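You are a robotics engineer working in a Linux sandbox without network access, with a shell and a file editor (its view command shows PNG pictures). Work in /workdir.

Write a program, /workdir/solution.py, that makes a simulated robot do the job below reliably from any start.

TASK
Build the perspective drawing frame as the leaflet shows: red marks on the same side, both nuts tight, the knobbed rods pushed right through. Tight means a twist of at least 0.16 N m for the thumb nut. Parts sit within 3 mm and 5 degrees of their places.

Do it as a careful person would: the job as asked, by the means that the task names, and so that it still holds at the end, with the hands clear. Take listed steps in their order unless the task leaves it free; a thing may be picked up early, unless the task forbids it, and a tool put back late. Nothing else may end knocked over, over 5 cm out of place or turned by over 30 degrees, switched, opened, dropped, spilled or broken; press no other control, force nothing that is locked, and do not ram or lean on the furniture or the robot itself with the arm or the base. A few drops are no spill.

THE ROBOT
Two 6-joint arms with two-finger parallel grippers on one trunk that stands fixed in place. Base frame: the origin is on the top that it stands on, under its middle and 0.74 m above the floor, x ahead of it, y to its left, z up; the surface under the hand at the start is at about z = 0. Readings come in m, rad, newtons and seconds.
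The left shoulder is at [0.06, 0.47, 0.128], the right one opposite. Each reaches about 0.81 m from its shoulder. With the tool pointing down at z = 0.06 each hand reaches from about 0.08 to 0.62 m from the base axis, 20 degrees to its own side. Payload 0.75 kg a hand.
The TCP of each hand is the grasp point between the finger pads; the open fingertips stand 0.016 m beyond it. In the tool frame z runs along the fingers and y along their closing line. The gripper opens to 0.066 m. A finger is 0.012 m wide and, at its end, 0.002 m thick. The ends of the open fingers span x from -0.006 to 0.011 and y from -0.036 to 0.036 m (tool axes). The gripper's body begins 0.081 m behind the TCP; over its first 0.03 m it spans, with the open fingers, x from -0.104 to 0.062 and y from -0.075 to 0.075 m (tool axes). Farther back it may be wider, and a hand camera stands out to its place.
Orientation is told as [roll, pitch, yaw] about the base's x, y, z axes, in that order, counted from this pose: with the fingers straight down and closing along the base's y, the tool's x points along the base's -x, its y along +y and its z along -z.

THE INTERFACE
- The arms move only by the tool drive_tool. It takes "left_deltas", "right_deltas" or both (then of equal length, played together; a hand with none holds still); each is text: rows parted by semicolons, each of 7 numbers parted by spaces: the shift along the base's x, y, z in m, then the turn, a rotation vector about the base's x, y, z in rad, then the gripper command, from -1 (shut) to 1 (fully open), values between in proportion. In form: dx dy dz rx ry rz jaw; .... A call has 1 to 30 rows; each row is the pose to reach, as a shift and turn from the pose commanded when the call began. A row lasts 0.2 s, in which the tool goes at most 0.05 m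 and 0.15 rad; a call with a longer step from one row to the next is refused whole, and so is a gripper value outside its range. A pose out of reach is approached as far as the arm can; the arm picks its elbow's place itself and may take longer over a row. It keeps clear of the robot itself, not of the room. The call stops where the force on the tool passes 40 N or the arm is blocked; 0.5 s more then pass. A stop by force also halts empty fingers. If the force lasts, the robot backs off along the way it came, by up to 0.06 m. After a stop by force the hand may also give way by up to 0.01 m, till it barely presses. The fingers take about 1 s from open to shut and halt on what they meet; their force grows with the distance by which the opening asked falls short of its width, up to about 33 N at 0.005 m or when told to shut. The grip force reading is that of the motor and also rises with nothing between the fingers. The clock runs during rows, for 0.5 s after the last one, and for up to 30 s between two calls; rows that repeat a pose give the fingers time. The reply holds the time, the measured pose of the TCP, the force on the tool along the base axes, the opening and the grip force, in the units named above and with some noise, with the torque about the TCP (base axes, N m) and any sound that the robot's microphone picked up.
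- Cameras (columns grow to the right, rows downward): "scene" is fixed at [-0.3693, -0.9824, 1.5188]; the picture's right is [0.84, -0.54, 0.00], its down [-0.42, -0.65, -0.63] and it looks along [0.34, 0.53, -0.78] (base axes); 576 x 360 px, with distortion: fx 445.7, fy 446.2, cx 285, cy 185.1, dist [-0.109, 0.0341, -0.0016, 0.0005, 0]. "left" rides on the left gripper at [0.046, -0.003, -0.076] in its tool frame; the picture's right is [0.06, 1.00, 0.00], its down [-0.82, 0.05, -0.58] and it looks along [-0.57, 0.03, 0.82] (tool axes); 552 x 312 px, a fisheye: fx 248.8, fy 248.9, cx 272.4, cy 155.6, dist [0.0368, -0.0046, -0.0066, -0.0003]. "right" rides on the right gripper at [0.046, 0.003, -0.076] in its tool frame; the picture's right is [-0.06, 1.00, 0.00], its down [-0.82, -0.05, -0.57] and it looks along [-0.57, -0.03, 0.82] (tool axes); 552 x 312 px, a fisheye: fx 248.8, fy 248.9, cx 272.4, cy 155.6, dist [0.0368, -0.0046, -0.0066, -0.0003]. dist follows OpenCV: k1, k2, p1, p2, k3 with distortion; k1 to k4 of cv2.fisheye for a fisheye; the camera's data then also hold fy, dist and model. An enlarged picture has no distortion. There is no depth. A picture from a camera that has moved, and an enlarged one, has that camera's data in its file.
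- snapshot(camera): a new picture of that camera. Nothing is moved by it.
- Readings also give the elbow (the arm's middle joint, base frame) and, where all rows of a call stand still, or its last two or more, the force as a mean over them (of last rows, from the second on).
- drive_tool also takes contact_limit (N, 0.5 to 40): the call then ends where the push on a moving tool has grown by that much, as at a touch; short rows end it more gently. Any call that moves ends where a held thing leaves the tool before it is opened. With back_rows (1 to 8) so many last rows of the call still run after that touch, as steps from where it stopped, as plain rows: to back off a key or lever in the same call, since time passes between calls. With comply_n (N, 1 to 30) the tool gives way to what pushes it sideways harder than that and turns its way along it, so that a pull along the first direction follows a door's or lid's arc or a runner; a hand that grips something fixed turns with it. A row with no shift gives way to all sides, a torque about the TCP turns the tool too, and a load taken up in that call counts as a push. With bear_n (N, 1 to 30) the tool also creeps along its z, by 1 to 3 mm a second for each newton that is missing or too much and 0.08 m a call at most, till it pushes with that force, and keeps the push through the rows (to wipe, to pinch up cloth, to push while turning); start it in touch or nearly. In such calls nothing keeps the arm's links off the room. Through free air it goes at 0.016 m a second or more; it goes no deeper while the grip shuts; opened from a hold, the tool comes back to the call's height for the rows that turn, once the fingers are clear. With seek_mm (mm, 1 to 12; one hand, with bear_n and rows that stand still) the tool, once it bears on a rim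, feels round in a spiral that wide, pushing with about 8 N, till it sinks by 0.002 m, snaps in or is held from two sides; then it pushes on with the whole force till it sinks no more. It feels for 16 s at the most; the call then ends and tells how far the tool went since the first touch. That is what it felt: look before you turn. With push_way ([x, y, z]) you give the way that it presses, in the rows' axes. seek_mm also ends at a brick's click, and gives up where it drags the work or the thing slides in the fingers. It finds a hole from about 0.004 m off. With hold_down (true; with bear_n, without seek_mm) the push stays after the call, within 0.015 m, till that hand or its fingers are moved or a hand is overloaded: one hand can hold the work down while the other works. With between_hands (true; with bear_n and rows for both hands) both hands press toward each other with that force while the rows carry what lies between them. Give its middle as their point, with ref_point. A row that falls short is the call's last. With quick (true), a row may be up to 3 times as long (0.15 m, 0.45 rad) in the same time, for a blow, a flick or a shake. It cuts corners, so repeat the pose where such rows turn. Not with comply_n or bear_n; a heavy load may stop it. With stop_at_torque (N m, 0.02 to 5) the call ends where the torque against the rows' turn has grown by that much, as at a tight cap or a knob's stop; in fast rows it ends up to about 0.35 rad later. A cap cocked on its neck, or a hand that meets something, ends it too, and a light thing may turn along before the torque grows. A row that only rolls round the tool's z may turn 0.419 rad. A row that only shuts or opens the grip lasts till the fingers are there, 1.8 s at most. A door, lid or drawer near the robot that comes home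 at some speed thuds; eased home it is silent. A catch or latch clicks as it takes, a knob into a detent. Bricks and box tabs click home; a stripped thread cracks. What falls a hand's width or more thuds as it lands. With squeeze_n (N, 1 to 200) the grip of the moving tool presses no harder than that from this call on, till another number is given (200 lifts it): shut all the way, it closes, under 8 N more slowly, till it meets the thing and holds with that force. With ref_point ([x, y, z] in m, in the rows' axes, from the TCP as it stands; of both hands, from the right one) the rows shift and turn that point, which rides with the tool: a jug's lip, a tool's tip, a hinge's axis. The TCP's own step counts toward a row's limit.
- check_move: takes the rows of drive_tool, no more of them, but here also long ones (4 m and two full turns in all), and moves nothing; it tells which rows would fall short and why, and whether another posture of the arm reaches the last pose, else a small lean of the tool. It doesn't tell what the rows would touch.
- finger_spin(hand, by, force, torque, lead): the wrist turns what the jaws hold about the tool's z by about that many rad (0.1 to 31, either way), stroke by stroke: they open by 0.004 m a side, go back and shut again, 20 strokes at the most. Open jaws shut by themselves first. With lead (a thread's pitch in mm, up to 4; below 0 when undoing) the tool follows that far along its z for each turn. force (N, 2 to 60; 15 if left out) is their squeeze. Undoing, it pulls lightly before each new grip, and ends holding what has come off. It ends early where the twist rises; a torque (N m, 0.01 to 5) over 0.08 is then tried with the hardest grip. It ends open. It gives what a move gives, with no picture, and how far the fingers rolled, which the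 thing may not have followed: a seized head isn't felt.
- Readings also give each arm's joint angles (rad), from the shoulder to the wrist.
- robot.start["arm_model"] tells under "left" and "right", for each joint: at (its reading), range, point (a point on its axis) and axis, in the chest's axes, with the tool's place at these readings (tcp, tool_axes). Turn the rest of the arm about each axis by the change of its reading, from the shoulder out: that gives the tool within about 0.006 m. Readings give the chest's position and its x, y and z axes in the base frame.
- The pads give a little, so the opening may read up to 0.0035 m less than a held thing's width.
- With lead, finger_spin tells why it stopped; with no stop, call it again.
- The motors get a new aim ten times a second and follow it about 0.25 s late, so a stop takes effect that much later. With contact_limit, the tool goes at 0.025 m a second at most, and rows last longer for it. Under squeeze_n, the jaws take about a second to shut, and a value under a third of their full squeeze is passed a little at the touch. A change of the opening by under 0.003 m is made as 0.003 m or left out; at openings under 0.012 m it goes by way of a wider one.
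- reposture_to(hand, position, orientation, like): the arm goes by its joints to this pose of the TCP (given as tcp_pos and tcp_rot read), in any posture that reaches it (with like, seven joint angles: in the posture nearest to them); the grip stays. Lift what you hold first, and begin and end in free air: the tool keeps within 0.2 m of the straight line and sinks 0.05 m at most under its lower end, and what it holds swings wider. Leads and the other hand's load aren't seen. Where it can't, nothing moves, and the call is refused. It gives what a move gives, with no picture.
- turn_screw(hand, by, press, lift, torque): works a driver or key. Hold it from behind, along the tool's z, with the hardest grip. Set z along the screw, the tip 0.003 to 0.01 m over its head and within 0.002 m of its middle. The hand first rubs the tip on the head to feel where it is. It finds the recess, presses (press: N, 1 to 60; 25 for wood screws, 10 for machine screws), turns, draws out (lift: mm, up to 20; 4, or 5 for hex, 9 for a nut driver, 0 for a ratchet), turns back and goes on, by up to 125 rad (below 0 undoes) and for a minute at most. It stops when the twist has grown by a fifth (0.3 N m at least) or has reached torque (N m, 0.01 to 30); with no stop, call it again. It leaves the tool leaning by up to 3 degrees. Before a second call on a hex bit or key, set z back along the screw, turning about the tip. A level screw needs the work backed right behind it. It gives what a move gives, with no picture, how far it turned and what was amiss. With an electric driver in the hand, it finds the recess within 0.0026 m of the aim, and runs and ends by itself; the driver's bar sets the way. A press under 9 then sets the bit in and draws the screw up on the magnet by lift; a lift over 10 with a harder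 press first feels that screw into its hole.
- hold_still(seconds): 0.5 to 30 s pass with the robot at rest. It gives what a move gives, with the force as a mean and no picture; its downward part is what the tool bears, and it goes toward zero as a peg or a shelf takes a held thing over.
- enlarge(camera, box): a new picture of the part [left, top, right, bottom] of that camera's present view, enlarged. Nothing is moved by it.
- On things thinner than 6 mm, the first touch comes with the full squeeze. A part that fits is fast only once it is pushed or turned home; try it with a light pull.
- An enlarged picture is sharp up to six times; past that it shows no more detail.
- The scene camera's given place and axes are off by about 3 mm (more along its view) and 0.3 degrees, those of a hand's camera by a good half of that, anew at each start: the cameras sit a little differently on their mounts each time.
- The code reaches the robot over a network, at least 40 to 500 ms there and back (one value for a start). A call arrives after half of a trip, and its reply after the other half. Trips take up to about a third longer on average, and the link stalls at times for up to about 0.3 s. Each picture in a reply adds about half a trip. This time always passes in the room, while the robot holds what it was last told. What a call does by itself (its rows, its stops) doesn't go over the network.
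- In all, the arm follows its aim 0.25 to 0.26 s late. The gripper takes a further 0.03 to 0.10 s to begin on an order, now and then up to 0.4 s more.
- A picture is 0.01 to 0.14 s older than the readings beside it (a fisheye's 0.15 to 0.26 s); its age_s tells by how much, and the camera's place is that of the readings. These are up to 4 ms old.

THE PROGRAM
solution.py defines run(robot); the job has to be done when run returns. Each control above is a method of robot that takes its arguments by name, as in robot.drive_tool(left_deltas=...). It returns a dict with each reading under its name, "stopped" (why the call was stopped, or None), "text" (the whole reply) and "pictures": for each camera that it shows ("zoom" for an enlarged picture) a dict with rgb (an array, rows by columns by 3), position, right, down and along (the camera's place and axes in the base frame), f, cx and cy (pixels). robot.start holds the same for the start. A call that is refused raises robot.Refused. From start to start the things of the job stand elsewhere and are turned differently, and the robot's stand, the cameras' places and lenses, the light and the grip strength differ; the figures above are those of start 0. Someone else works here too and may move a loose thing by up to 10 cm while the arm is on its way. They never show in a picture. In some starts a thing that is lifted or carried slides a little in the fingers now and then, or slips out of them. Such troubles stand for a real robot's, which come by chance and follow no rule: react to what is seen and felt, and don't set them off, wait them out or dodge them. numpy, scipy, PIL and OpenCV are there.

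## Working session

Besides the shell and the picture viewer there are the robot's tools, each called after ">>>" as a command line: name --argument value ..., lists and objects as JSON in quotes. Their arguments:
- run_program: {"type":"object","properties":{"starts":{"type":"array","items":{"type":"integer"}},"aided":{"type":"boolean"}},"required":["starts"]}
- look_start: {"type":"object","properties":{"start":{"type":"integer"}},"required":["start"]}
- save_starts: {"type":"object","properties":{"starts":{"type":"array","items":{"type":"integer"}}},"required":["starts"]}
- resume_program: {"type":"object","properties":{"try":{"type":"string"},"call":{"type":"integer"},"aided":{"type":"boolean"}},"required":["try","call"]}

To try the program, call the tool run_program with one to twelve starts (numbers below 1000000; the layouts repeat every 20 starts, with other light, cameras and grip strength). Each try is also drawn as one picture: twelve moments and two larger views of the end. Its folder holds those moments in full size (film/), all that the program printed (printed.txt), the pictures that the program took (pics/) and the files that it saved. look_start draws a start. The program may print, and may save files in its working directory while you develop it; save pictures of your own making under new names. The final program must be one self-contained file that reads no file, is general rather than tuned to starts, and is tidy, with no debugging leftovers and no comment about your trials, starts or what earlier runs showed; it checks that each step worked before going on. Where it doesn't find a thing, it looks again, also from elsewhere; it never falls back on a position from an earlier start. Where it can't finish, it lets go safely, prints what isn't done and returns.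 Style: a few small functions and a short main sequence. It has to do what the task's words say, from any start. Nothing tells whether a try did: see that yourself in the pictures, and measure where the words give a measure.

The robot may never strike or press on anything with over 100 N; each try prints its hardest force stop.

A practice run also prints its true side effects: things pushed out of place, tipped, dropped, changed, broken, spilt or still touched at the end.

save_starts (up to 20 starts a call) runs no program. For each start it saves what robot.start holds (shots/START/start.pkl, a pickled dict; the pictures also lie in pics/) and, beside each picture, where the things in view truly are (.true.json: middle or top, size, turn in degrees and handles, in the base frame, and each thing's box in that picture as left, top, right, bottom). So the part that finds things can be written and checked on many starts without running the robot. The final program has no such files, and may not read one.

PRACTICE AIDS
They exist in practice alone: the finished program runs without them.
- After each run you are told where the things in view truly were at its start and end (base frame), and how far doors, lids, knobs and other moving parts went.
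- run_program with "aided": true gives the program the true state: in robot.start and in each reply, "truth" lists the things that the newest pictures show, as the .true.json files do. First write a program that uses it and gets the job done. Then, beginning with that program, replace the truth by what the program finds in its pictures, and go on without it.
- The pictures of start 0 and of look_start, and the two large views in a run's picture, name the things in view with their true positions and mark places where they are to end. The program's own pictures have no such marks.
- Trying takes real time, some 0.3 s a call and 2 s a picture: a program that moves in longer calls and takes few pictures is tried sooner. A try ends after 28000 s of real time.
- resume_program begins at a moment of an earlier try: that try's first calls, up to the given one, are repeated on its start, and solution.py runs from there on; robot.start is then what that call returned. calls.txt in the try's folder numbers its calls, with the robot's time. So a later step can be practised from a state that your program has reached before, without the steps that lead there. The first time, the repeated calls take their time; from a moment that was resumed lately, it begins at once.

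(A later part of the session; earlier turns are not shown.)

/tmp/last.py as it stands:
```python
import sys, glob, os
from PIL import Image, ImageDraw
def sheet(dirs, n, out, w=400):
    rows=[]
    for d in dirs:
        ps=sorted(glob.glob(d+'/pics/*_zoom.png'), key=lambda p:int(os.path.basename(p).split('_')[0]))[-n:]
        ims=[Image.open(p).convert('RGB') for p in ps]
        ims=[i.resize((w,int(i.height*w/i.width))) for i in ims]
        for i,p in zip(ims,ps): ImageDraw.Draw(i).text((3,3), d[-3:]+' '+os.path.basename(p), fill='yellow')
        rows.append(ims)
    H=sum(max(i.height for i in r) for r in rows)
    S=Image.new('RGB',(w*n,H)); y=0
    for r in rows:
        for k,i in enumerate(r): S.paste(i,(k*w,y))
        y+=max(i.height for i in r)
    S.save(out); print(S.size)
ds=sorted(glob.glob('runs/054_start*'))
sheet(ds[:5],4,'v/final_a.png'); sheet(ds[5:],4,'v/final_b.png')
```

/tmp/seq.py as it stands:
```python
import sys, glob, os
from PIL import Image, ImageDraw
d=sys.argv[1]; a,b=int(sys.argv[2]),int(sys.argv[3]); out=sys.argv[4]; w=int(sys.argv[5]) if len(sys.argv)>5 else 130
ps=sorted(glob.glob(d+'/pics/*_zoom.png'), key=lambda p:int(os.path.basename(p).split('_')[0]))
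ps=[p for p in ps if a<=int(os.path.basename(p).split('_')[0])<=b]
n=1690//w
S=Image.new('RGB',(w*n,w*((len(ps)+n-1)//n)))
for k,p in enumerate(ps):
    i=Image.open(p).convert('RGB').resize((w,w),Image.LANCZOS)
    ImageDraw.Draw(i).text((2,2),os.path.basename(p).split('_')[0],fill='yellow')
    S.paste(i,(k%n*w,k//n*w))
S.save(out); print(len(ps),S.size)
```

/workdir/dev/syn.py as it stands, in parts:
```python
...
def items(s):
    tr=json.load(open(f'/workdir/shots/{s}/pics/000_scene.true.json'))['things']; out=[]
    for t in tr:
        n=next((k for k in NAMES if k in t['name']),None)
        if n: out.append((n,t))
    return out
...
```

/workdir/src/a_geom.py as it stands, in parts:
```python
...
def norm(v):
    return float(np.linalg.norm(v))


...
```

>>> run_program --starts '[464,465,466,467,468,469,470,471,472,473]'

```text
start 464: the program ran to its end; ended at 1565 s after 696 calls; force stops 0; side effects: none; picture: runs/055_start464/film.png
truly, at the start (base frame, m): weighted base board middle [0.226, 0.078, 0.019], turned -28.0 degrees; drilled upright middle [0.293, 0.442, 0.09], turned -55.0 degrees; drilled upright middle [0.33, 0.389, 0.09], turned -55.0 degrees; plain grid rod middle [0.232, 0.403, 0.085], turned -55.0 degrees; plain grid rod middle [0.258, 0.366, 0.085], turned -55.0 degrees; plain grid rod middle [0.283, 0.329, 0.085], turned -55.0 degrees; sight post middle [0.444, 0.126, 0.031], turned -110.0 degrees; peep sight middle [0.312, 0.291, 0.043], turned -55.0 degrees; knobbed grid rod middle [0.31, -0.225, 0.02], turned 175.0 degrees; knobbed grid rod middle [0.36, -0.229, 0.02], turned 175.0 degrees; head rail middle [0.186, -0.225, 0.008], turned -108.0 degrees; thumb nut middle [0.454, -0.097,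 0.009], turned -21.0 degrees; thumb nut middle [0.519, -0.143, 0.009], turned -116.0 degrees; leaflet middle [0.586, 0.153, 0.133], turned -89.0 degrees; drilled stand middle [0.304, 0.365, 0.015], turned -55.0 degrees; notched rest middle [0.335, -0.224, 0.012], turned -95.0 degrees
truly, at the end (base frame, m): weighted base board middle [0.223, 0.019, 0.019], turned -85.0 degrees; drilled upright middle [0.297, -0.065, 0.097], turned -84.0 degrees; drilled upright middle [0.279, 0.116, 0.097], turned -86.0 degrees; plain grid rod middle [0.301, -0.014, 0.092], turned -87.0 degrees; plain grid rod middle [0.298, 0.026, 0.092], turned -85.0 degrees; plain grid rod middle [0.293, 0.067, 0.092], turned -172.0 degrees; sight post middle [0.148, 0.012, 0.042], turned 95.0 degrees; peep sight middle [0.148, 0.012, 0.085], turned -85.0 degrees; knobbed grid rod middle [0.288, 0.021, 0.116], turned -175.0 degrees; knobbed grid rod middle [0.288, 0.021, 0.076], turned -175.0 degrees; head rail middle [0.291, 0.026, 0.165], turned -85.0 degrees; thumb nut middle [0.297, -0.065, 0.181], turned -89.0 degrees; thumb nut middle [0.279, 0.116, 0.181], turned 154.0 degrees; drilled stand middle [0.304, 0.365, 0.015], turned -55.0 degrees; notched rest middle [0.333, -0.224, 0.012], turned -95.0 degrees
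A thumb nut is tightened with about 0.24 N m.
A thumb nut is tightened with about 0.24 N m.
The frame is built, and its parts are seen to be in their places.

start 465: the program ran to its end; ended at 1593 s after 702 calls; force stops 0; side effects: none; picture: runs/055_start465/film.png
truly, at the start (base frame, m): weighted base board middle [0.342, 0.003, 0.019], turned -91.0 degrees; drilled upright middle [0.354, 0.362, 0.09], turned -98.0 degrees; drilled upright middle [0.345, 0.297, 0.09], turned -98.0 degrees; plain grid rod middle [0.283, 0.375, 0.085], turned -98.0 degrees; plain grid rod middle [0.277, 0.33, 0.085], turned -98.0 degrees; plain grid rod middle [0.271, 0.286, 0.085], turned -98.0 degrees; sight post middle [0.212, 0.254, 0.031], turned 94.0 degrees; peep sight middle [0.266, 0.238, 0.043], turned -98.0 degrees; knobbed grid rod middle [0.325, -0.323, 0.02], turned 171.0 degrees; knobbed grid rod middle [0.374, -0.33, 0.02], turned 171.0 degrees; head rail middle [0.169, -0.274, 0.008], turned -75.0 degrees; thumb nut middle [0.372, -0.174, 0.009], turned 70.0 degrees; thumb nut middle [0.456, -0.153, 0.009], turned 141.0 degrees; drilled stand middle [0.31, 0.297, 0.015], turned -98.0 degrees; leaflet middle [0.656, 0.005, 0.133], turned -90.0 degrees; notched rest middle [0.35, -0.323, 0.012], turned -98.0 degrees
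truly, at the end (base frame, m): weighted base board middle [0.217, 0.021, 0.019], turned -88.0 degrees; drilled upright middle [0.286, -0.067, 0.097], turned -90.0 degrees; drilled upright middle [0.278, 0.115, 0.097], turned -90.0 degrees; plain grid rod middle [0.294, -0.015, 0.092], turned 145.0 degrees; plain grid rod middle [0.291, 0.025, 0.092], turned -88.0 degrees; plain grid rod middle [0.29, 0.064, 0.092], turned -26.0 degrees; sight post middle [0.142, 0.018, 0.042], turned 92.0 degrees; peep sight middle [0.141, 0.018, 0.085], turned -88.0 degrees; knobbed grid rod middle [0.282, 0.018, 0.116], turned -178.0 degrees; knobbed grid rod middle [0.282, 0.019, 0.076], turned -178.0 degrees; head rail middle [0.285, 0.024, 0.165], turned -87.0 degrees; thumb nut middle [0.278, 0.115, 0.181], turned -33.0 degrees; thumb nut middle [0.286, -0.067, 0.181], turned -43.0 degrees; drilled stand middle [0.308, 0.298, 0.015], turned -98.0 degrees; notched rest middle [0.349, -0.323, 0.012], turned -99.0 degrees
A thumb nut is tightened with about 0.24 N m.
A thumb nut is tightened with about 0.24 N m.
The frame is built, and its parts are seen to be in their places.

start 466: the program ran to its end; ended at 1458 s after 627 calls; force stops 0; side effects: none; picture: runs/055_start466/film.png
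truly, at the start (base frame, m): weighted base board middle [0.361, -0.023, 0.019], turned -89.0 degrees; drilled upright middle [0.412, 0.36, 0.09], turned -82.0 degrees; drilled upright middle [0.422, 0.295, 0.09], turned -82.0 degrees; plain grid rod middle [0.341, 0.352, 0.085], turned -82.0 degrees; plain grid rod middle [0.347, 0.308, 0.085], turned -82.0 degrees; plain grid rod middle [0.353, 0.263, 0.085], turned -82.0 degrees; sight post middle [0.183, -0.083, 0.031], turned 15.0 degrees; peep sight middle [0.362, 0.216, 0.043], turned -82.0 degrees; knobbed grid rod middle [0.362, -0.316, 0.02], turned -173.0 degrees; knobbed grid rod middle [0.411, -0.309, 0.02], turned -173.0 degrees; head rail middle [0.099, -0.204, 0.008], turned -69.0 degrees; thumb nut middle [0.499, -0.174, 0.009], turned -58.0 degrees; thumb nut middle [0.533, -0.322, 0.009], turned 93.0 degrees; notched rest middle [0.386, -0.31, 0.012], turned -82.0 degrees; drilled stand middle [0.388, 0.285, 0.015], turned -82.0 degrees; leaflet middle [0.64, -0.068, 0.133], turned -88.0 degrees
truly, at the end (base frame, m): weighted base board middle [0.225, 0.014, 0.019], turned -91.0 degrees; drilled upright middle [0.289, -0.078, 0.097], turned -93.0 degrees; drilled upright middle [0.292, 0.104, 0.097], turned -93.0 degrees; plain grid rod middle [0.299, -0.028, 0.092], turned -115.0 degrees; plain grid rod middle [0.3, 0.013, 0.092], turned 22.0 degrees; plain grid rod middle [0.3, 0.052, 0.092], turned -88.0 degrees; sight post middle [0.15, 0.015, 0.042], turned -90.0 degrees; peep sight middle [0.151, 0.015, 0.085], turned -90.0 degrees; knobbed grid rod middle [0.291, 0.008, 0.076], turned 179.0 degrees; knobbed grid rod middle [0.29, 0.007, 0.116], turned 179.0 degrees; head rail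 middle [0.294, 0.012, 0.165], turned -91.0 degrees; thumb nut middle [0.292, 0.104, 0.181], turned 151.0 degrees; thumb nut middle [0.289, -0.078, 0.181], turned -47.0 degrees; notched rest middle [0.386, -0.31, 0.012], turned -82.0 degrees; drilled stand middle [0.386, 0.286, 0.015], turned -82.0 degrees
A thumb nut is tightened with about 0.24 N m.
A thumb nut is tightened with about 0.23 N m.
The frame is built, and its parts are seen to be in their places.

start 467: the program ran to its end; ended at 1563 s after 671 calls; force stops 0; side effects: none; picture: runs/055_start467/film.png
truly, at the start (base frame, m): weighted base board middle [0.247, 0.069, 0.019], turned -13.0 degrees; drilled upright middle [0.474, 0.381, 0.09], turned -104.0 degrees; drilled upright middle [0.459, 0.318, 0.09], turned -104.0 degrees; plain grid rod middle [0.405, 0.401, 0.085], turned -104.0 degrees; plain grid rod middle [0.394, 0.357, 0.085], turned -104.0 degrees; plain grid rod middle [0.383, 0.314, 0.085], turned -104.0 degrees; sight post middle [0.258, 0.476, 0.031], turned -58.0 degrees; peep sight middle [0.374, 0.267, 0.043], turned -104.0 degrees; knobbed grid rod middle [0.339, -0.227, 0.02], turned -156.0 degrees; knobbed grid rod middle [0.385, -0.206, 0.02], turned -156.0 degrees; head rail middle [0.146, -0.204, 0.008], turned 105.0 degrees; thumb nut middle [0.46, -0.041, 0.009], turned 31.0 degrees; thumb nut middle [0.476, -0.103, 0.009], turned 148.0 degrees; notched rest middle [0.361, -0.214, 0.012], turned -65.0 degrees; drilled stand middle [0.423, 0.321, 0.015], turned -104.0 degrees; leaflet middle [0.652, 0.062, 0.133], turned -89.0 degrees
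truly, at the end (base frame, m): weighted base board middle [0.224, 0.034, 0.019], turned -94.0 degrees; drilled upright middle [0.282, -0.061, 0.097], turned -93.0 degrees; drilled upright middle [0.296, 0.12, 0.097], turned -96.0 degrees; plain grid rod middle [0.296, -0.012, 0.092], turned -96.0 degrees; plain grid rod middle [0.299, 0.028, 0.092], turned -94.0 degrees; plain grid rod middle [0.302, 0.068, 0.092], turned -94.0 degrees; sight post middle [0.149, 0.04, 0.042], turned 86.0 degrees; peep sight middle [0.149, 0.04, 0.085], turned -94.0 degrees; knobbed grid rod middle [0.289, 0.024, 0.076], turned 175.0 degrees; knobbed grid rod middle [0.289, 0.024, 0.116], turned 175.0 degrees; head rail middle [0.293, 0.029, 0.165], turned -94.0 degrees; thumb nut middle [0.296, 0.119, 0.182], turned -157.0 degrees; thumb nut middle [0.282, -0.061, 0.181], turned 179.0 degrees; drilled stand middle [0.422, 0.322, 0.015], turned -104.0 degrees; notched rest middle [0.36, -0.214, 0.012], turned -66.0 degrees
A thumb nut is tightened with about 0.23 N m.
A thumb nut is tightened with about 0.25 N m.
The frame is built, and its parts are seen to be in their places.

start 468: the program ran to its end; ended at 2038 s after 786 calls; force stops 0; side effects: none; picture: runs/055_start468/film.png
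truly, at the start (base frame, m): weighted base board middle [0.371, -0.044, 0.019], turned 10.0 degrees; drilled upright middle [0.404, 0.27, 0.09], turned -91.0 degrees; drilled upright middle [0.403, 0.205, 0.09], turned -91.0 degrees; plain grid rod middle [0.332, 0.274, 0.085], turned -91.0 degrees; plain grid rod middle [0.332, 0.229, 0.085], turned -91.0 degrees; plain grid rod middle [0.331, 0.184, 0.085], turned -91.0 degrees; sight post middle [0.182, 0.154, 0.031], turned -60.0 degrees; peep sight middle [0.332, 0.136, 0.043], turned -91.0 degrees; knobbed grid rod middle [0.315, -0.37, 0.02], turned 176.0 degrees; knobbed grid rod middle [0.365, -0.373, 0.02], turned 176.0 degrees; head rail middle [0.219, -0.334, 0.008], turned -79.0 degrees; thumb nut middle [0.477, -0.239, 0.009], turned -95.0 degrees; thumb nut middle [0.605, -0.367, 0.009], turned -73.0 degrees; notched rest middle [0.34, -0.368, 0.012], turned -93.0 degrees; drilled stand middle [0.368, 0.2, 0.015], turned -91.0 degrees; leaflet middle [0.651, -0.052, 0.133], turned -91.0 degrees
truly, at the end (base frame, m): weighted base board middle [0.19, -0.008, 0.019], turned -76.0 degrees; drilled upright middle [0.276, -0.079, 0.097], turned -76.0 degrees; drilled upright middle [0.231, 0.097, 0.097], turned -78.0 degrees; plain grid rod middle [0.253, 0.05, 0.092], turned -71.0 degrees; plain grid rod middle [0.273, -0.028, 0.092], turned -76.0 degrees; plain grid rod middle [0.263, 0.011, 0.092], turned 14.0 degrees; sight post middle [0.117, -0.026, 0.042], turned 105.0 degrees; peep sight middle [0.117, -0.026, 0.085], turned -75.0 degrees; knobbed grid rod middle [0.254, 0.004, 0.076], turned -166.0 degrees; knobbed grid rod middle [0.255, 0.004, 0.116], turned -166.0 degrees; head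 rail middle [0.257, 0.009, 0.165], turned -75.0 degrees; thumb nut middle [0.276, -0.079, 0.181], turned -43.0 degrees; thumb nut middle [0.231, 0.097, 0.181], turned 11.0 degrees; notched rest middle [0.34, -0.368, 0.012], turned -93.0 degrees; drilled stand middle [0.368, 0.201, 0.015], turned -91.0 degrees
A thumb nut is tightened with about 0.23 N m.
A thumb nut is tightened with about 0.23 N m.
The frame is built, and its parts are seen to be in their places.

start 469: the program ran to its end; ended at 1344 s after 647 calls; force stops 0; side effects: none; picture: runs/055_start469/film.png
truly, at the start (base frame, m): weighted base board middle [0.308, 0.022, 0.019], turned -98.0 degrees; drilled upright middle [0.42, 0.358, 0.09], turned -107.0 degrees; drilled upright middle [0.401, 0.296, 0.09], turned -107.0 degrees; plain grid rod middle [0.352, 0.382, 0.085], turned -107.0 degrees; plain grid rod middle [0.339, 0.339, 0.085], turned -107.0 degrees; plain grid rod middle [0.326, 0.295, 0.085], turned -107.0 degrees; sight post middle [0.145, 0.29, 0.031], turned -136.0 degrees; peep sight middle [0.314, 0.249, 0.043], turned -107.0 degrees; knobbed grid rod middle [0.29, -0.267, 0.02], turned 174.0 degrees; knobbed grid rod middle [0.34, -0.272, 0.02], turned 174.0 degrees; head rail middle [0.102, -0.236, 0.008], turned -101.0 degrees; thumb nut middle [0.42, -0.163, 0.009], turned 69.0 degrees; thumb nut middle [0.51, -0.153, 0.009], turned 147.0 degrees; drilled stand middle [0.366, 0.301, 0.015], turned -107.0 degrees; notched rest middle [0.315, -0.266, 0.012], turned -96.0 degrees; leaflet middle [0.592, 0.096, 0.133], turned -87.0 degrees
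truly, at the end (base frame, m): weighted base board middle [0.208, 0.034, 0.019], turned -88.0 degrees; drilled upright middle [0.277, -0.054, 0.097], turned -89.0 degrees; drilled upright middle [0.269, 0.127, 0.097], turned -89.0 degrees; plain grid rod middle [0.283, 0.037, 0.092], turned -85.0 degrees; plain grid rod middle [0.285, -0.003, 0.092], turned -91.0 degrees; plain grid rod middle [0.281, 0.077, 0.092], turned -88.0 degrees; sight post middle [0.133, 0.032, 0.042], turned -88.0 degrees; peep sight middle [0.132, 0.032, 0.085], turned -88.0 degrees; knobbed grid rod middle [0.273, 0.032, 0.116], turned -180.0 degrees; knobbed grid rod middle [0.273, 0.032, 0.076], turned -180.0 degrees; head rail middle [0.277, 0.037, 0.165], turned -87.0 degrees; thumb nut middle [0.277, -0.054, 0.181], turned 134.0 degrees; notched rest middle [0.314, -0.266, 0.012], turned -96.0 degrees; drilled stand middle [0.366, 0.301, 0.015], turned -107.0 degrees
A thumb nut is tightened with about 0.24 N m.
A thumb nut is tightened with about 0.24 N m.
The frame is built, and its parts are seen to be in their places.

start 470: the program ran to its end; ended at 1562 s after 704 calls; force stops 0; side effects: none; picture: runs/055_start470/film.png
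truly, at the start (base frame, m): weighted base board middle [0.252, 0.072, 0.019], turned 21.0 degrees; drilled upright middle [0.288, 0.39, 0.09], turned -120.0 degrees; drilled upright middle [0.255, 0.334, 0.09], turned -120.0 degrees; plain grid rod middle [0.231, 0.425, 0.085], turned -125.0 degrees; plain grid rod middle [0.204, 0.39, 0.085], turned -120.0 degrees; plain grid rod middle [0.182, 0.351, 0.085], turned -120.0 degrees; sight post middle [0.383, 0.476, 0.031], turned -2.0 degrees; peep sight middle [0.159, 0.308, 0.043], turned -120.0 degrees; knobbed grid rod middle [0.384, -0.234, 0.02], turned 165.0 degrees; knobbed grid rod middle [0.432, -0.247, 0.02], turned 165.0 degrees; head rail middle [0.163, -0.239, 0.008], turned 49.0 degrees; thumb nut middle [0.451, 0.078, 0.009], turned 93.0 degrees; thumb nut middle [0.504, -0.227, 0.009], turned -98.0 degrees; drilled stand middle [0.222, 0.347, 0.015], turned -120.0 degrees; notched rest middle [0.409, -0.238, 0.012], turned -105.0 degrees; leaflet middle [0.615, 0.1, 0.133], turned -91.0 degrees
truly, at the end (base frame, m): weighted base board middle [0.218, 0.036, 0.019], turned -84.0 degrees; drilled upright middle [0.293, -0.047, 0.097], turned -84.0 degrees; drilled upright middle [0.274, 0.133, 0.097], turned -86.0 degrees; plain grid rod middle [0.297, 0.004, 0.092], turned -91.0 degrees; plain grid rod middle [0.293, 0.044, 0.092], turned -84.0 degrees; plain grid rod middle [0.289, 0.084, 0.092], turned -84.0 degrees; sight post middle [0.143, 0.029, 0.042], turned -84.0 degrees; peep sight middle [0.143, 0.029, 0.085], turned 97.0 degrees; knobbed grid rod middle [0.284, 0.038, 0.116], turned -174.0 degrees; knobbed grid rod middle [0.284, 0.038, 0.076], turned -174.0 degrees; head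 rail middle [0.287, 0.044, 0.165], turned -84.0 degrees; thumb nut middle [0.274, 0.133, 0.181], turned 15.0 degrees; thumb nut middle [0.293, -0.047, 0.181], turned -33.0 degrees; drilled stand middle [0.22, 0.348, 0.015], turned -120.0 degrees; notched rest middle [0.407, -0.237, 0.012], turned -106.0 degrees
A thumb nut is tightened with about 0.23 N m.
A thumb nut is tightened with about 0.23 N m.
The frame is built, and its parts are seen to be in their places.

start 471: the program ran to its end; ended at 1486 s after 613 calls; force stops 0; side effects: none; picture: runs/055_start471/film.png
truly, at the start (base frame, m): weighted base board middle [0.238, 0.032, 0.019], turned -104.0 degrees; drilled upright middle [0.316, 0.365, 0.09], turned -89.0 degrees; drilled upright middle [0.318, 0.3, 0.09], turned -89.0 degrees; plain grid rod middle [0.244, 0.366, 0.085], turned -89.0 degrees; plain grid rod middle [0.245, 0.321, 0.085], turned -89.0 degrees; plain grid rod middle [0.246, 0.276, 0.085], turned -89.0 degrees; sight post middle [0.245, 0.43, 0.031], turned 161.0 degrees; peep sight middle [0.249, 0.228, 0.043], turned -89.0 degrees; knobbed grid rod middle [0.339, -0.29, 0.02], turned -179.0 degrees; knobbed grid rod middle [0.389, -0.289, 0.02], turned -179.0 degrees; head rail middle [0.189, -0.325, 0.008], turned 104.0 degrees; thumb nut middle [0.418, -0.053, 0.009], turned 118.0 degrees; thumb nut middle [0.469, -0.167, 0.009], turned -167.0 degrees; drilled stand middle [0.283, 0.294, 0.015], turned -89.0 degrees; leaflet middle [0.56, 0.119, 0.133], turned -91.0 degrees; notched rest middle [0.364, -0.286, 0.012], turned -88.0 degrees
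truly, at the end (base frame, m): weighted base board middle [0.211, 0.036, 0.019], turned -92.0 degrees; drilled upright middle [0.273, -0.057, 0.097], turned -91.0 degrees; drilled upright middle [0.28, 0.125, 0.097], turned -95.0 degrees; plain grid rod middle [0.286, 0.033, 0.092], turned -90.0 degrees; plain grid rod middle [0.288, 0.073, 0.092], turned -92.0 degrees; plain grid rod middle [0.285, -0.007, 0.092], turned -95.0 degrees; sight post middle [0.136, 0.039, 0.042], turned 88.0 degrees; peep sight middle [0.136, 0.04, 0.085], turned -92.0 degrees; knobbed grid rod middle [0.276, 0.028, 0.076], turned 178.0 degrees; knobbed grid rod middle [0.276, 0.028, 0.116], turned 178.0 degrees; head rail middle [0.28, 0.033, 0.165], turned -92.0 degrees; thumb nut middle [0.28, 0.125, 0.181], turned 17.0 degrees; thumb nut middle [0.273, -0.058, 0.181], turned -75.0 degrees; drilled stand middle [0.283, 0.295, 0.015], turned -88.0 degrees; notched rest middle [0.364, -0.286, 0.012], turned -89.0 degrees
A thumb nut is tightened with about 0.24 N m.
A thumb nut is tightened with about 0.24 N m.
The frame is built, and its parts are seen to be in their places.

start 472: the program ran to its end; ended at 1443 s after 696 calls; force stops 0; side effects: none; picture: runs/055_start472/film.png
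truly, at the start (base frame, m): weighted base board middle [0.331, -0.044, 0.019], turned -5.0 degrees; drilled upright middle [0.242, 0.326, 0.09], turned -59.0 degrees; drilled upright middle [0.276, 0.271, 0.09], turned -59.0 degrees; plain grid rod middle [0.179, 0.291, 0.085], turned -59.0 degrees; plain grid rod middle [0.202, 0.253, 0.085], turned -59.0 degrees; plain grid rod middle [0.225, 0.215, 0.085], turned -59.0 degrees; sight post middle [0.422, 0.343, 0.031], turned 24.0 degrees; peep sight middle [0.252, 0.175, 0.043], turned -59.0 degrees; knobbed grid rod middle [0.366, -0.337, 0.02], turned -168.0 degrees; knobbed grid rod middle [0.415, -0.326, 0.02], turned -168.0 degrees; head rail middle [0.089, -0.267, 0.008], turned -66.0 degrees; thumb nut middle [0.483, -0.22, 0.009], turned 176.0 degrees; notched rest middle [0.39, -0.328, 0.012], turned -78.0 degrees; drilled stand middle [0.248, 0.248, 0.015], turned -59.0 degrees; leaflet middle [0.631, -0.023, 0.133], turned -93.0 degrees
truly, at the end (base frame, m): weighted base board middle [0.223, -0.007, 0.019], turned -98.0 degrees; drilled upright middle [0.274, -0.106, 0.097], turned -100.0 degrees; drilled upright middle [0.3, 0.074, 0.097], turned -100.0 degrees; plain grid rod middle [0.291, -0.057, 0.092], turned -27.0 degrees; plain grid rod middle [0.297, -0.017, 0.092], turned -100.0 degrees; plain grid rod middle [0.303, 0.022, 0.092], turned -70.0 degrees; sight post middle [0.148, 0.005, 0.042], turned -98.0 degrees; peep sight middle [0.148, 0.005, 0.085], turned -98.0 degrees; knobbed grid rod middle [0.286, -0.022, 0.076], turned 168.0 degrees; knobbed grid rod middle [0.286, -0.021, 0.116], turned 168.0 degrees; head rail middle [0.29, -0.017, 0.165], turned -98.0 degrees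; thumb nut middle [0.3, 0.073, 0.182], turned -33.0 degrees; thumb nut middle [0.274, -0.106, 0.181], turned -41.0 degrees; drilled stand middle [0.247, 0.25, 0.015], turned -59.0 degrees; notched rest middle [0.389, -0.328, 0.012], turned -78.0 degrees
A thumb nut is tightened with about 0.23 N m.
A thumb nut is tightened with about 0.24 N m.
The frame is built, and its parts are seen to be in their places.

start 473: the program ran to its end; ended at 1540 s after 751 calls; force stops 1, the hardest at 40 N; side effects: none; picture: runs/055_start473/film.png
truly, at the start (base frame, m): weighted base board middle [0.27, 0.011, 0.019], turned 172.0 degrees; drilled upright middle [0.336, 0.346, 0.09], turned -108.0 degrees; drilled upright middle [0.316, 0.284, 0.09], turned -108.0 degrees; plain grid rod middle [0.268, 0.371, 0.085], turned -108.0 degrees; plain grid rod middle [0.254, 0.328, 0.085], turned -108.0 degrees; plain grid rod middle [0.241, 0.285, 0.085], turned -108.0 degrees; sight post middle [0.402, 0.378, 0.031], turned 137.0 degrees; peep sight middle [0.228, 0.238, 0.043], turned -108.0 degrees; knobbed grid rod middle [0.292, -0.264, 0.02], turned 178.0 degrees; knobbed grid rod middle [0.342, -0.265, 0.02], turned 178.0 degrees; head rail middle [0.122, -0.273, 0.008], turned 22.0 degrees; thumb nut middle [0.381, -0.138, 0.009], turned -91.0 degrees; thumb nut middle [0.436, -0.232, 0.009], turned 177.0 degrees; drilled stand middle [0.281, 0.29, 0.015], turned -108.0 degrees; leaflet middle [0.555, 0.032, 0.133], turned -83.0 degrees; notched rest middle [0.317, -0.262, 0.012], turned -92.0 degrees
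truly, at the end (base frame, m): weighted base board middle [0.236, 0.042, 0.019], turned -98.0 degrees; drilled upright middle [0.289, -0.057, 0.097], turned -99.0 degrees; drilled upright middle [0.313, 0.123, 0.097], turned -99.0 degrees; plain grid rod middle [0.311, 0.032, 0.092], turned 17.0 degrees; plain grid rod middle [0.306, -0.007, 0.092], turned 137.0 degrees; plain grid rod middle [0.316, 0.072, 0.092], turned -76.0 degrees; sight post middle [0.162, 0.052, 0.042], turned -98.0 degrees; peep sight middle [0.161, 0.052, 0.085], turned -98.0 degrees; knobbed grid rod middle [0.3, 0.028, 0.116], turned 173.0 degrees; knobbed grid rod middle [0.3, 0.028, 0.076], turned 173.0 degrees; head rail middle [0.304, 0.033, 0.165], turned -97.0 degrees; thumb nut middle [0.313, 0.123, 0.182], turned 31.0 degrees; thumb nut middle [0.289, -0.056, 0.182], turned -153.0 degrees; drilled stand middle [0.279, 0.291, 0.015], turned -108.0 degrees; notched rest middle [0.315, -0.262, 0.012], turned -92.0 degrees
A thumb nut is tightened with about 0.24 N m.
A thumb nut is tightened with about 0.24 N m.
The frame is built, and its parts are seen to be in their places.
```

```bash
cd /workdir; cat > /tmp/meas.py <<'EOF'
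import numpy as np
# board(x,y,yaw); U uprights; R rods; P post; S sight; K knobbed; H rail; N nuts: (x,y,z,yaw) in mm/deg
E={
464:dict(B=(223,19,-85),U=[(297,-65,97,-84),(279,116,97,-86)],R=[(301,-14,92,0),(298,26,92,0),(293,67,92,0)],P=[(148,12,42,95)],S=[(148,12,85,-85)],K=[(288,21,116,-175),(288,21,76,-175)],H=[(291,26,165,-85)],N=[(297,-65,181,0),(279,116,181,0)]),
465:dict(B=(217,21,-88),U=[(286,-67,97,-90),(278,115,97,-90)],R=[(294,-15,92,0),(291,25,92,0),(290,64,92,0)],P=[(142,18,42,92)],S=[(141,18,85,-88)],K=[(282,18,116,-178),(282,19,76,-178)],H=[(285,24,165,-87)],N=[(278,115,181,0),(286,-67,181,0)]),
466:dict(B=(225,14,-91),U=[(289,-78,97,-93),(292,104,97,-93)],R=[(299,-28,92,0),(300,13,92,0),(300,52,92,0)],P=[(150,15,42,-90)],S=[(151,15,85,-90)],K=[(291,8,76,179),(290,7,116,179)],H=[(294,12,165,-91)],N=[(292,104,181,0),(289,-78,181,0)]),
467:dict(B=(224,34,-94),U=[(282,-61,97,-93),(296,120,97,-96)],R=[(296,-12,92,0),(299,28,92,0),(302,68,92,0)],P=[(149,40,42,86)],S=[(149,40,85,-94)],K=[(289,24,76,175),(289,24,116,175)],H=[(293,29,165,-94)],N=[(296,119,182,0),(282,-61,181,0)]),
468:dict(B=(190,-8,-76),U=[(276,-79,97,-76),(231,97,97,-78)],R=[(253,50,92,0),(273,-28,92,0),(263,11,92,0)],P=[(117,-26,42,105)],S=[(117,-26,85,-75)],K=[(254,4,76,-166),(255,4,116,-166)],H=[(257,9,165,-75)],N=[(276,-79,181,0),(231,97,181,0)]),
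469:dict(B=(208,34,-88),U=[(277,-54,97,-89),(269,127,97,-89)],R=[(283,37,92,0),(285,-3,92,0),(281,77,92,0)],P=[(133,32,42,-88)],S=[(132,32,85,-88)],K=[(273,32,116,-180),(273,32,76,-180)],H=[(277,37,165,-87)],N=[(277,-54,181,0)]),
470:dict(B=(218,36,-84),U=[(293,-47,97,-84),(274,133,97,-86)],R=[(297,4,92,0),(293,44,92,0),(289,84,92,0)],P=[(143,29,42,-84)],S=[(143,29,85,97)],K=[(284,38,116,-174),(284,38,76,-174)],H=[(287,44,165,-84)],N=[(274,133,181,0),(293,-47,181,0)]),
471:dict(B=(211,36,-92),U=[(273,-57,97,-91),(280,125,97,-95)],R=[(286,33,92,0),(288,73,92,0),(285,-7,92,0)],P=[(136,39,42,88)],S=[(136,40,85,-92)],K=[(276,28,76,178),(276,28,116,178)],H=[(280,33,165,-92)],N=[(280,125,181,0),(273,-58,181,0)]),
472:dict(B=(223,-7,-98),U=[(274,-106,97,-100),(300,74,97,-100)],R=[(291,-57,92,0),(297,-17,92,0),(303,22,92,0)],P=[(148,5,42,-98)],S=[(148,5,85,-98)],K=[(286,-22,76,168),(286,-21,116,168)],H=[(290,-17,165,-98)],N=[(300,73,182,0),(274,-106,181,0)]),
473:dict(B=(236,42,-98),U=[(289,-57,97,-99),(313,123,97,-99)],R=[(311,32,92,0),(306,-7,92,0),(316,72,92,0)],P=[(162,52,42,-98)],S=[(161,52,85,-98)],K=[(300,28,116,173),(300,28,76,173)],H=[(304,33,165,-97)],N=[(313,123,182,0),(289,-56,182,0)]),
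}
SEAT=dict(U=[(91,65,97),(-91,65,97)],R=[(0,75,92),(40,75,92),(-40,75,92)],P=[(0,-75,42)],S=[(0,-75,85)],K=[(5,65,76),(5,65,116)],H=[(0,69,165)],N=[(91,65,181.5),(-91,65,181.5)])
YAW=dict(U=(0,180),P=(0,180),S=(0,180),K=(-90,360),H=(0,360))
for s,e in E.items():
    bx,by,a=e['B']; c,sn=np.cos(np.radians(a)),np.sin(np.radians(a)); out=[]; W=A=0
    for k in SEAT:
        d=ang=0
        for x,y,z,t in e[k]:
            p=np.array([c*(x-bx)+sn*(y-by),-sn*(x-bx)+c*(y-by),z])
            d=max(d,min(np.linalg.norm(p-q) for q in SEAT[k]))
            if k in YAW: o,m=YAW[k]; ang=max(ang,abs((t-a-o+m/2)%m-m/2))
        out.append(f"{k}:{d:.1f}mm/{ang:.0f}"); W=max(W,d); A=max(A,ang)
    print(s,' '.join(out),f"| worst {W:.1f} mm {A:.0f} deg, parts listed {sum(len(e[k]) for k in SEAT)}")
EOF
python3 /tmp/meas.py
sed -i "s/054_start/055_start/" /tmp/last.py; python3 /tmp/last.py
for s in 464 465 466 467 468 469 470 471 472 473; do python3 /tmp/seq.py runs/055_start$s 0 9999 v/seq$s.png 105; done
```

```text
464 U:1.6mm/1 R:2.0mm/0 P:0.5mm/0 S:0.5mm/0 K:1.3mm/0 H:1.2mm/0 N:1.7mm/0 | worst 2.0 mm 1 deg, parts listed 12
465 U:1.1mm/2 R:1.7mm/0 P:0.4mm/0 S:1.1mm/0 K:0.7mm/0 H:1.1mm/1 N:1.2mm/0 | worst 1.7 mm 2 deg, parts listed 12
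466 U:0.6mm/2 R:1.0mm/0 P:0.3mm/1 S:1.0mm/1 K:1.1mm/0 H:0.8mm/0 N:0.8mm/0 | worst 1.1 mm 2 deg, parts listed 12
467 U:0.8mm/2 R:0.9mm/0 P:0.8mm/0 S:0.8mm/0 K:0.7mm/1 H:0.3mm/0 N:1.6mm/0 | worst 1.6 mm 2 deg, parts listed 12
468 U:1.8mm/2 R:1.0mm/0 P:0.3mm/1 S:0.3mm/1 K:1.3mm/0 H:0.3mm/1 N:1.9mm/0 | worst 1.9 mm 2 deg, parts listed 12
469 U:1.1mm/1 R:0.7mm/0 P:0.6mm/0 S:1.2mm/0 K:0.7mm/2 H:0.6mm/1 N:1.2mm/0 | worst 1.2 mm 2 deg, parts listed 11
470 U:1.1mm/2 R:0.7mm/0 P:0.9mm/0 S:0.9mm/1 K:0.9mm/0 H:0.9mm/0 N:1.2mm/0 | worst 1.2 mm 2 deg, parts listed 12
471 U:0.9mm/3 R:0.7mm/0 P:0.4mm/0 S:1.4mm/0 K:0.8mm/0 H:0.6mm/0 N:1.0mm/0 | worst 1.4 mm 3 deg, parts listed 12
472 U:0.7mm/2 R:0.7mm/0 P:1.7mm/0 S:1.7mm/0 K:1.2mm/4 H:1.4mm/0 N:1.2mm/0 | worst 1.7 mm 4 deg, parts listed 12
473 U:1.3mm/1 R:1.7mm/0 P:0.5mm/0 S:0.9mm/0 K:0.3mm/1 H:0.7mm/1 N:1.8mm/0 | worst 1.8 mm 1 deg, parts listed 12
(1600, 2000)
(1600, 2000)
142 (1680, 945)
165 (1680, 1155)
135 (1680, 945)
145 (1680, 1050)
173 (1680, 1155)
135 (1680, 945)
157 (1680, 1050)
131 (1680, 945)
150 (1680, 1050)
171 (1680, 1155)
```

View /workdir/v/final_a.png

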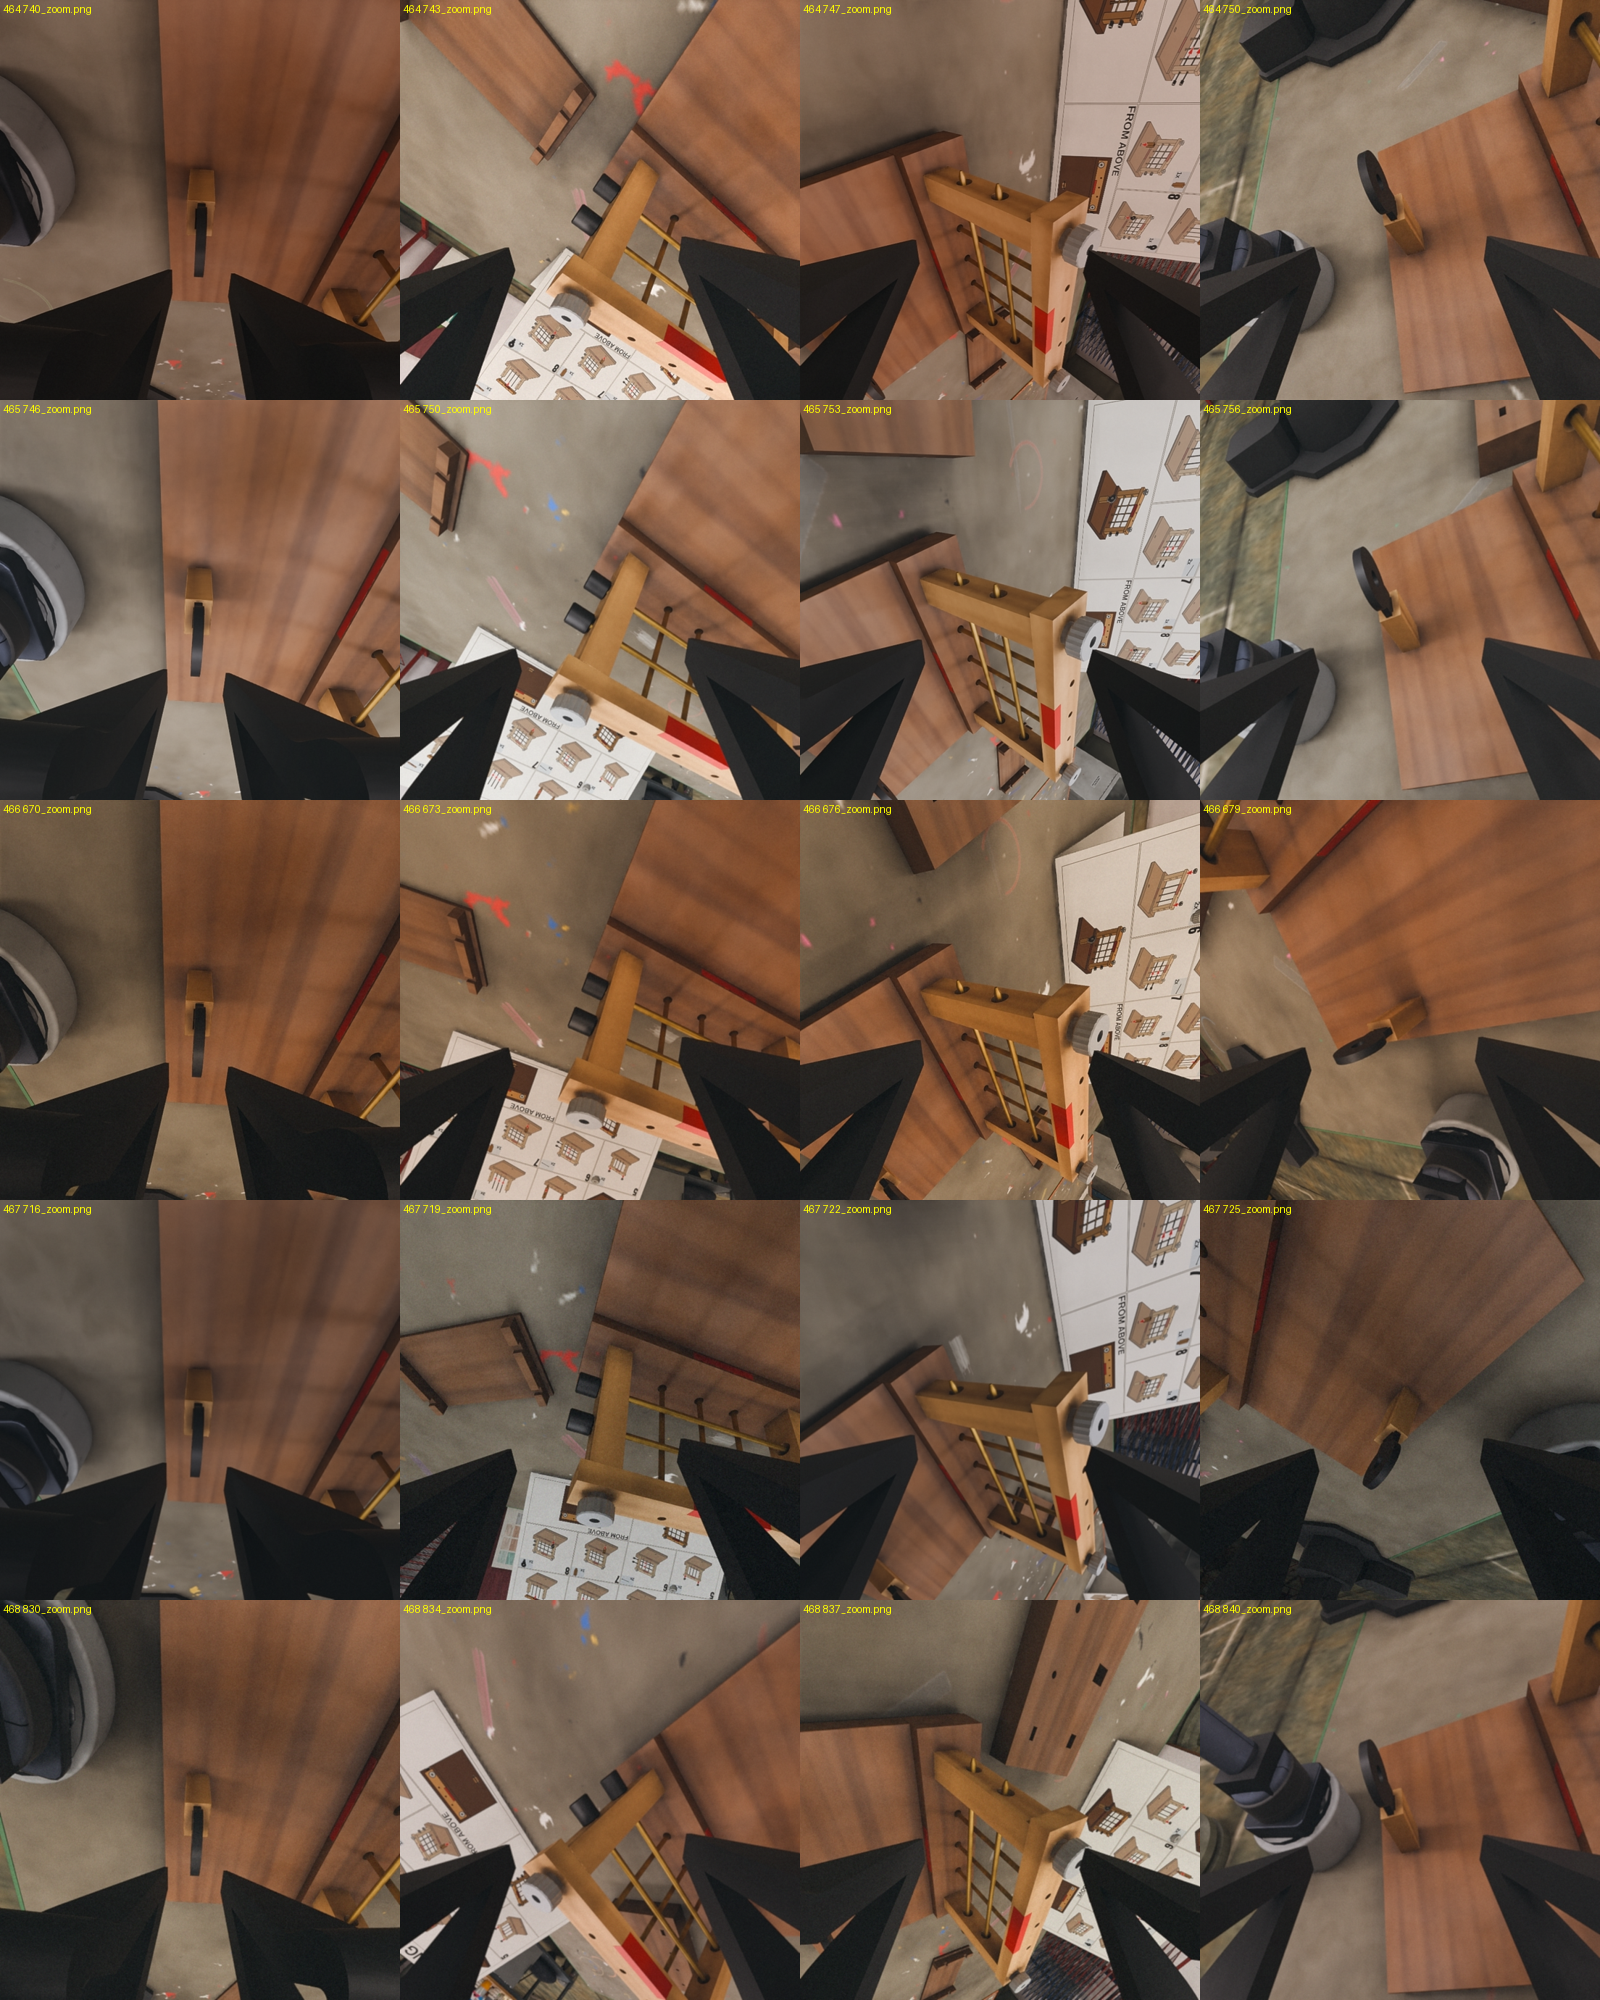

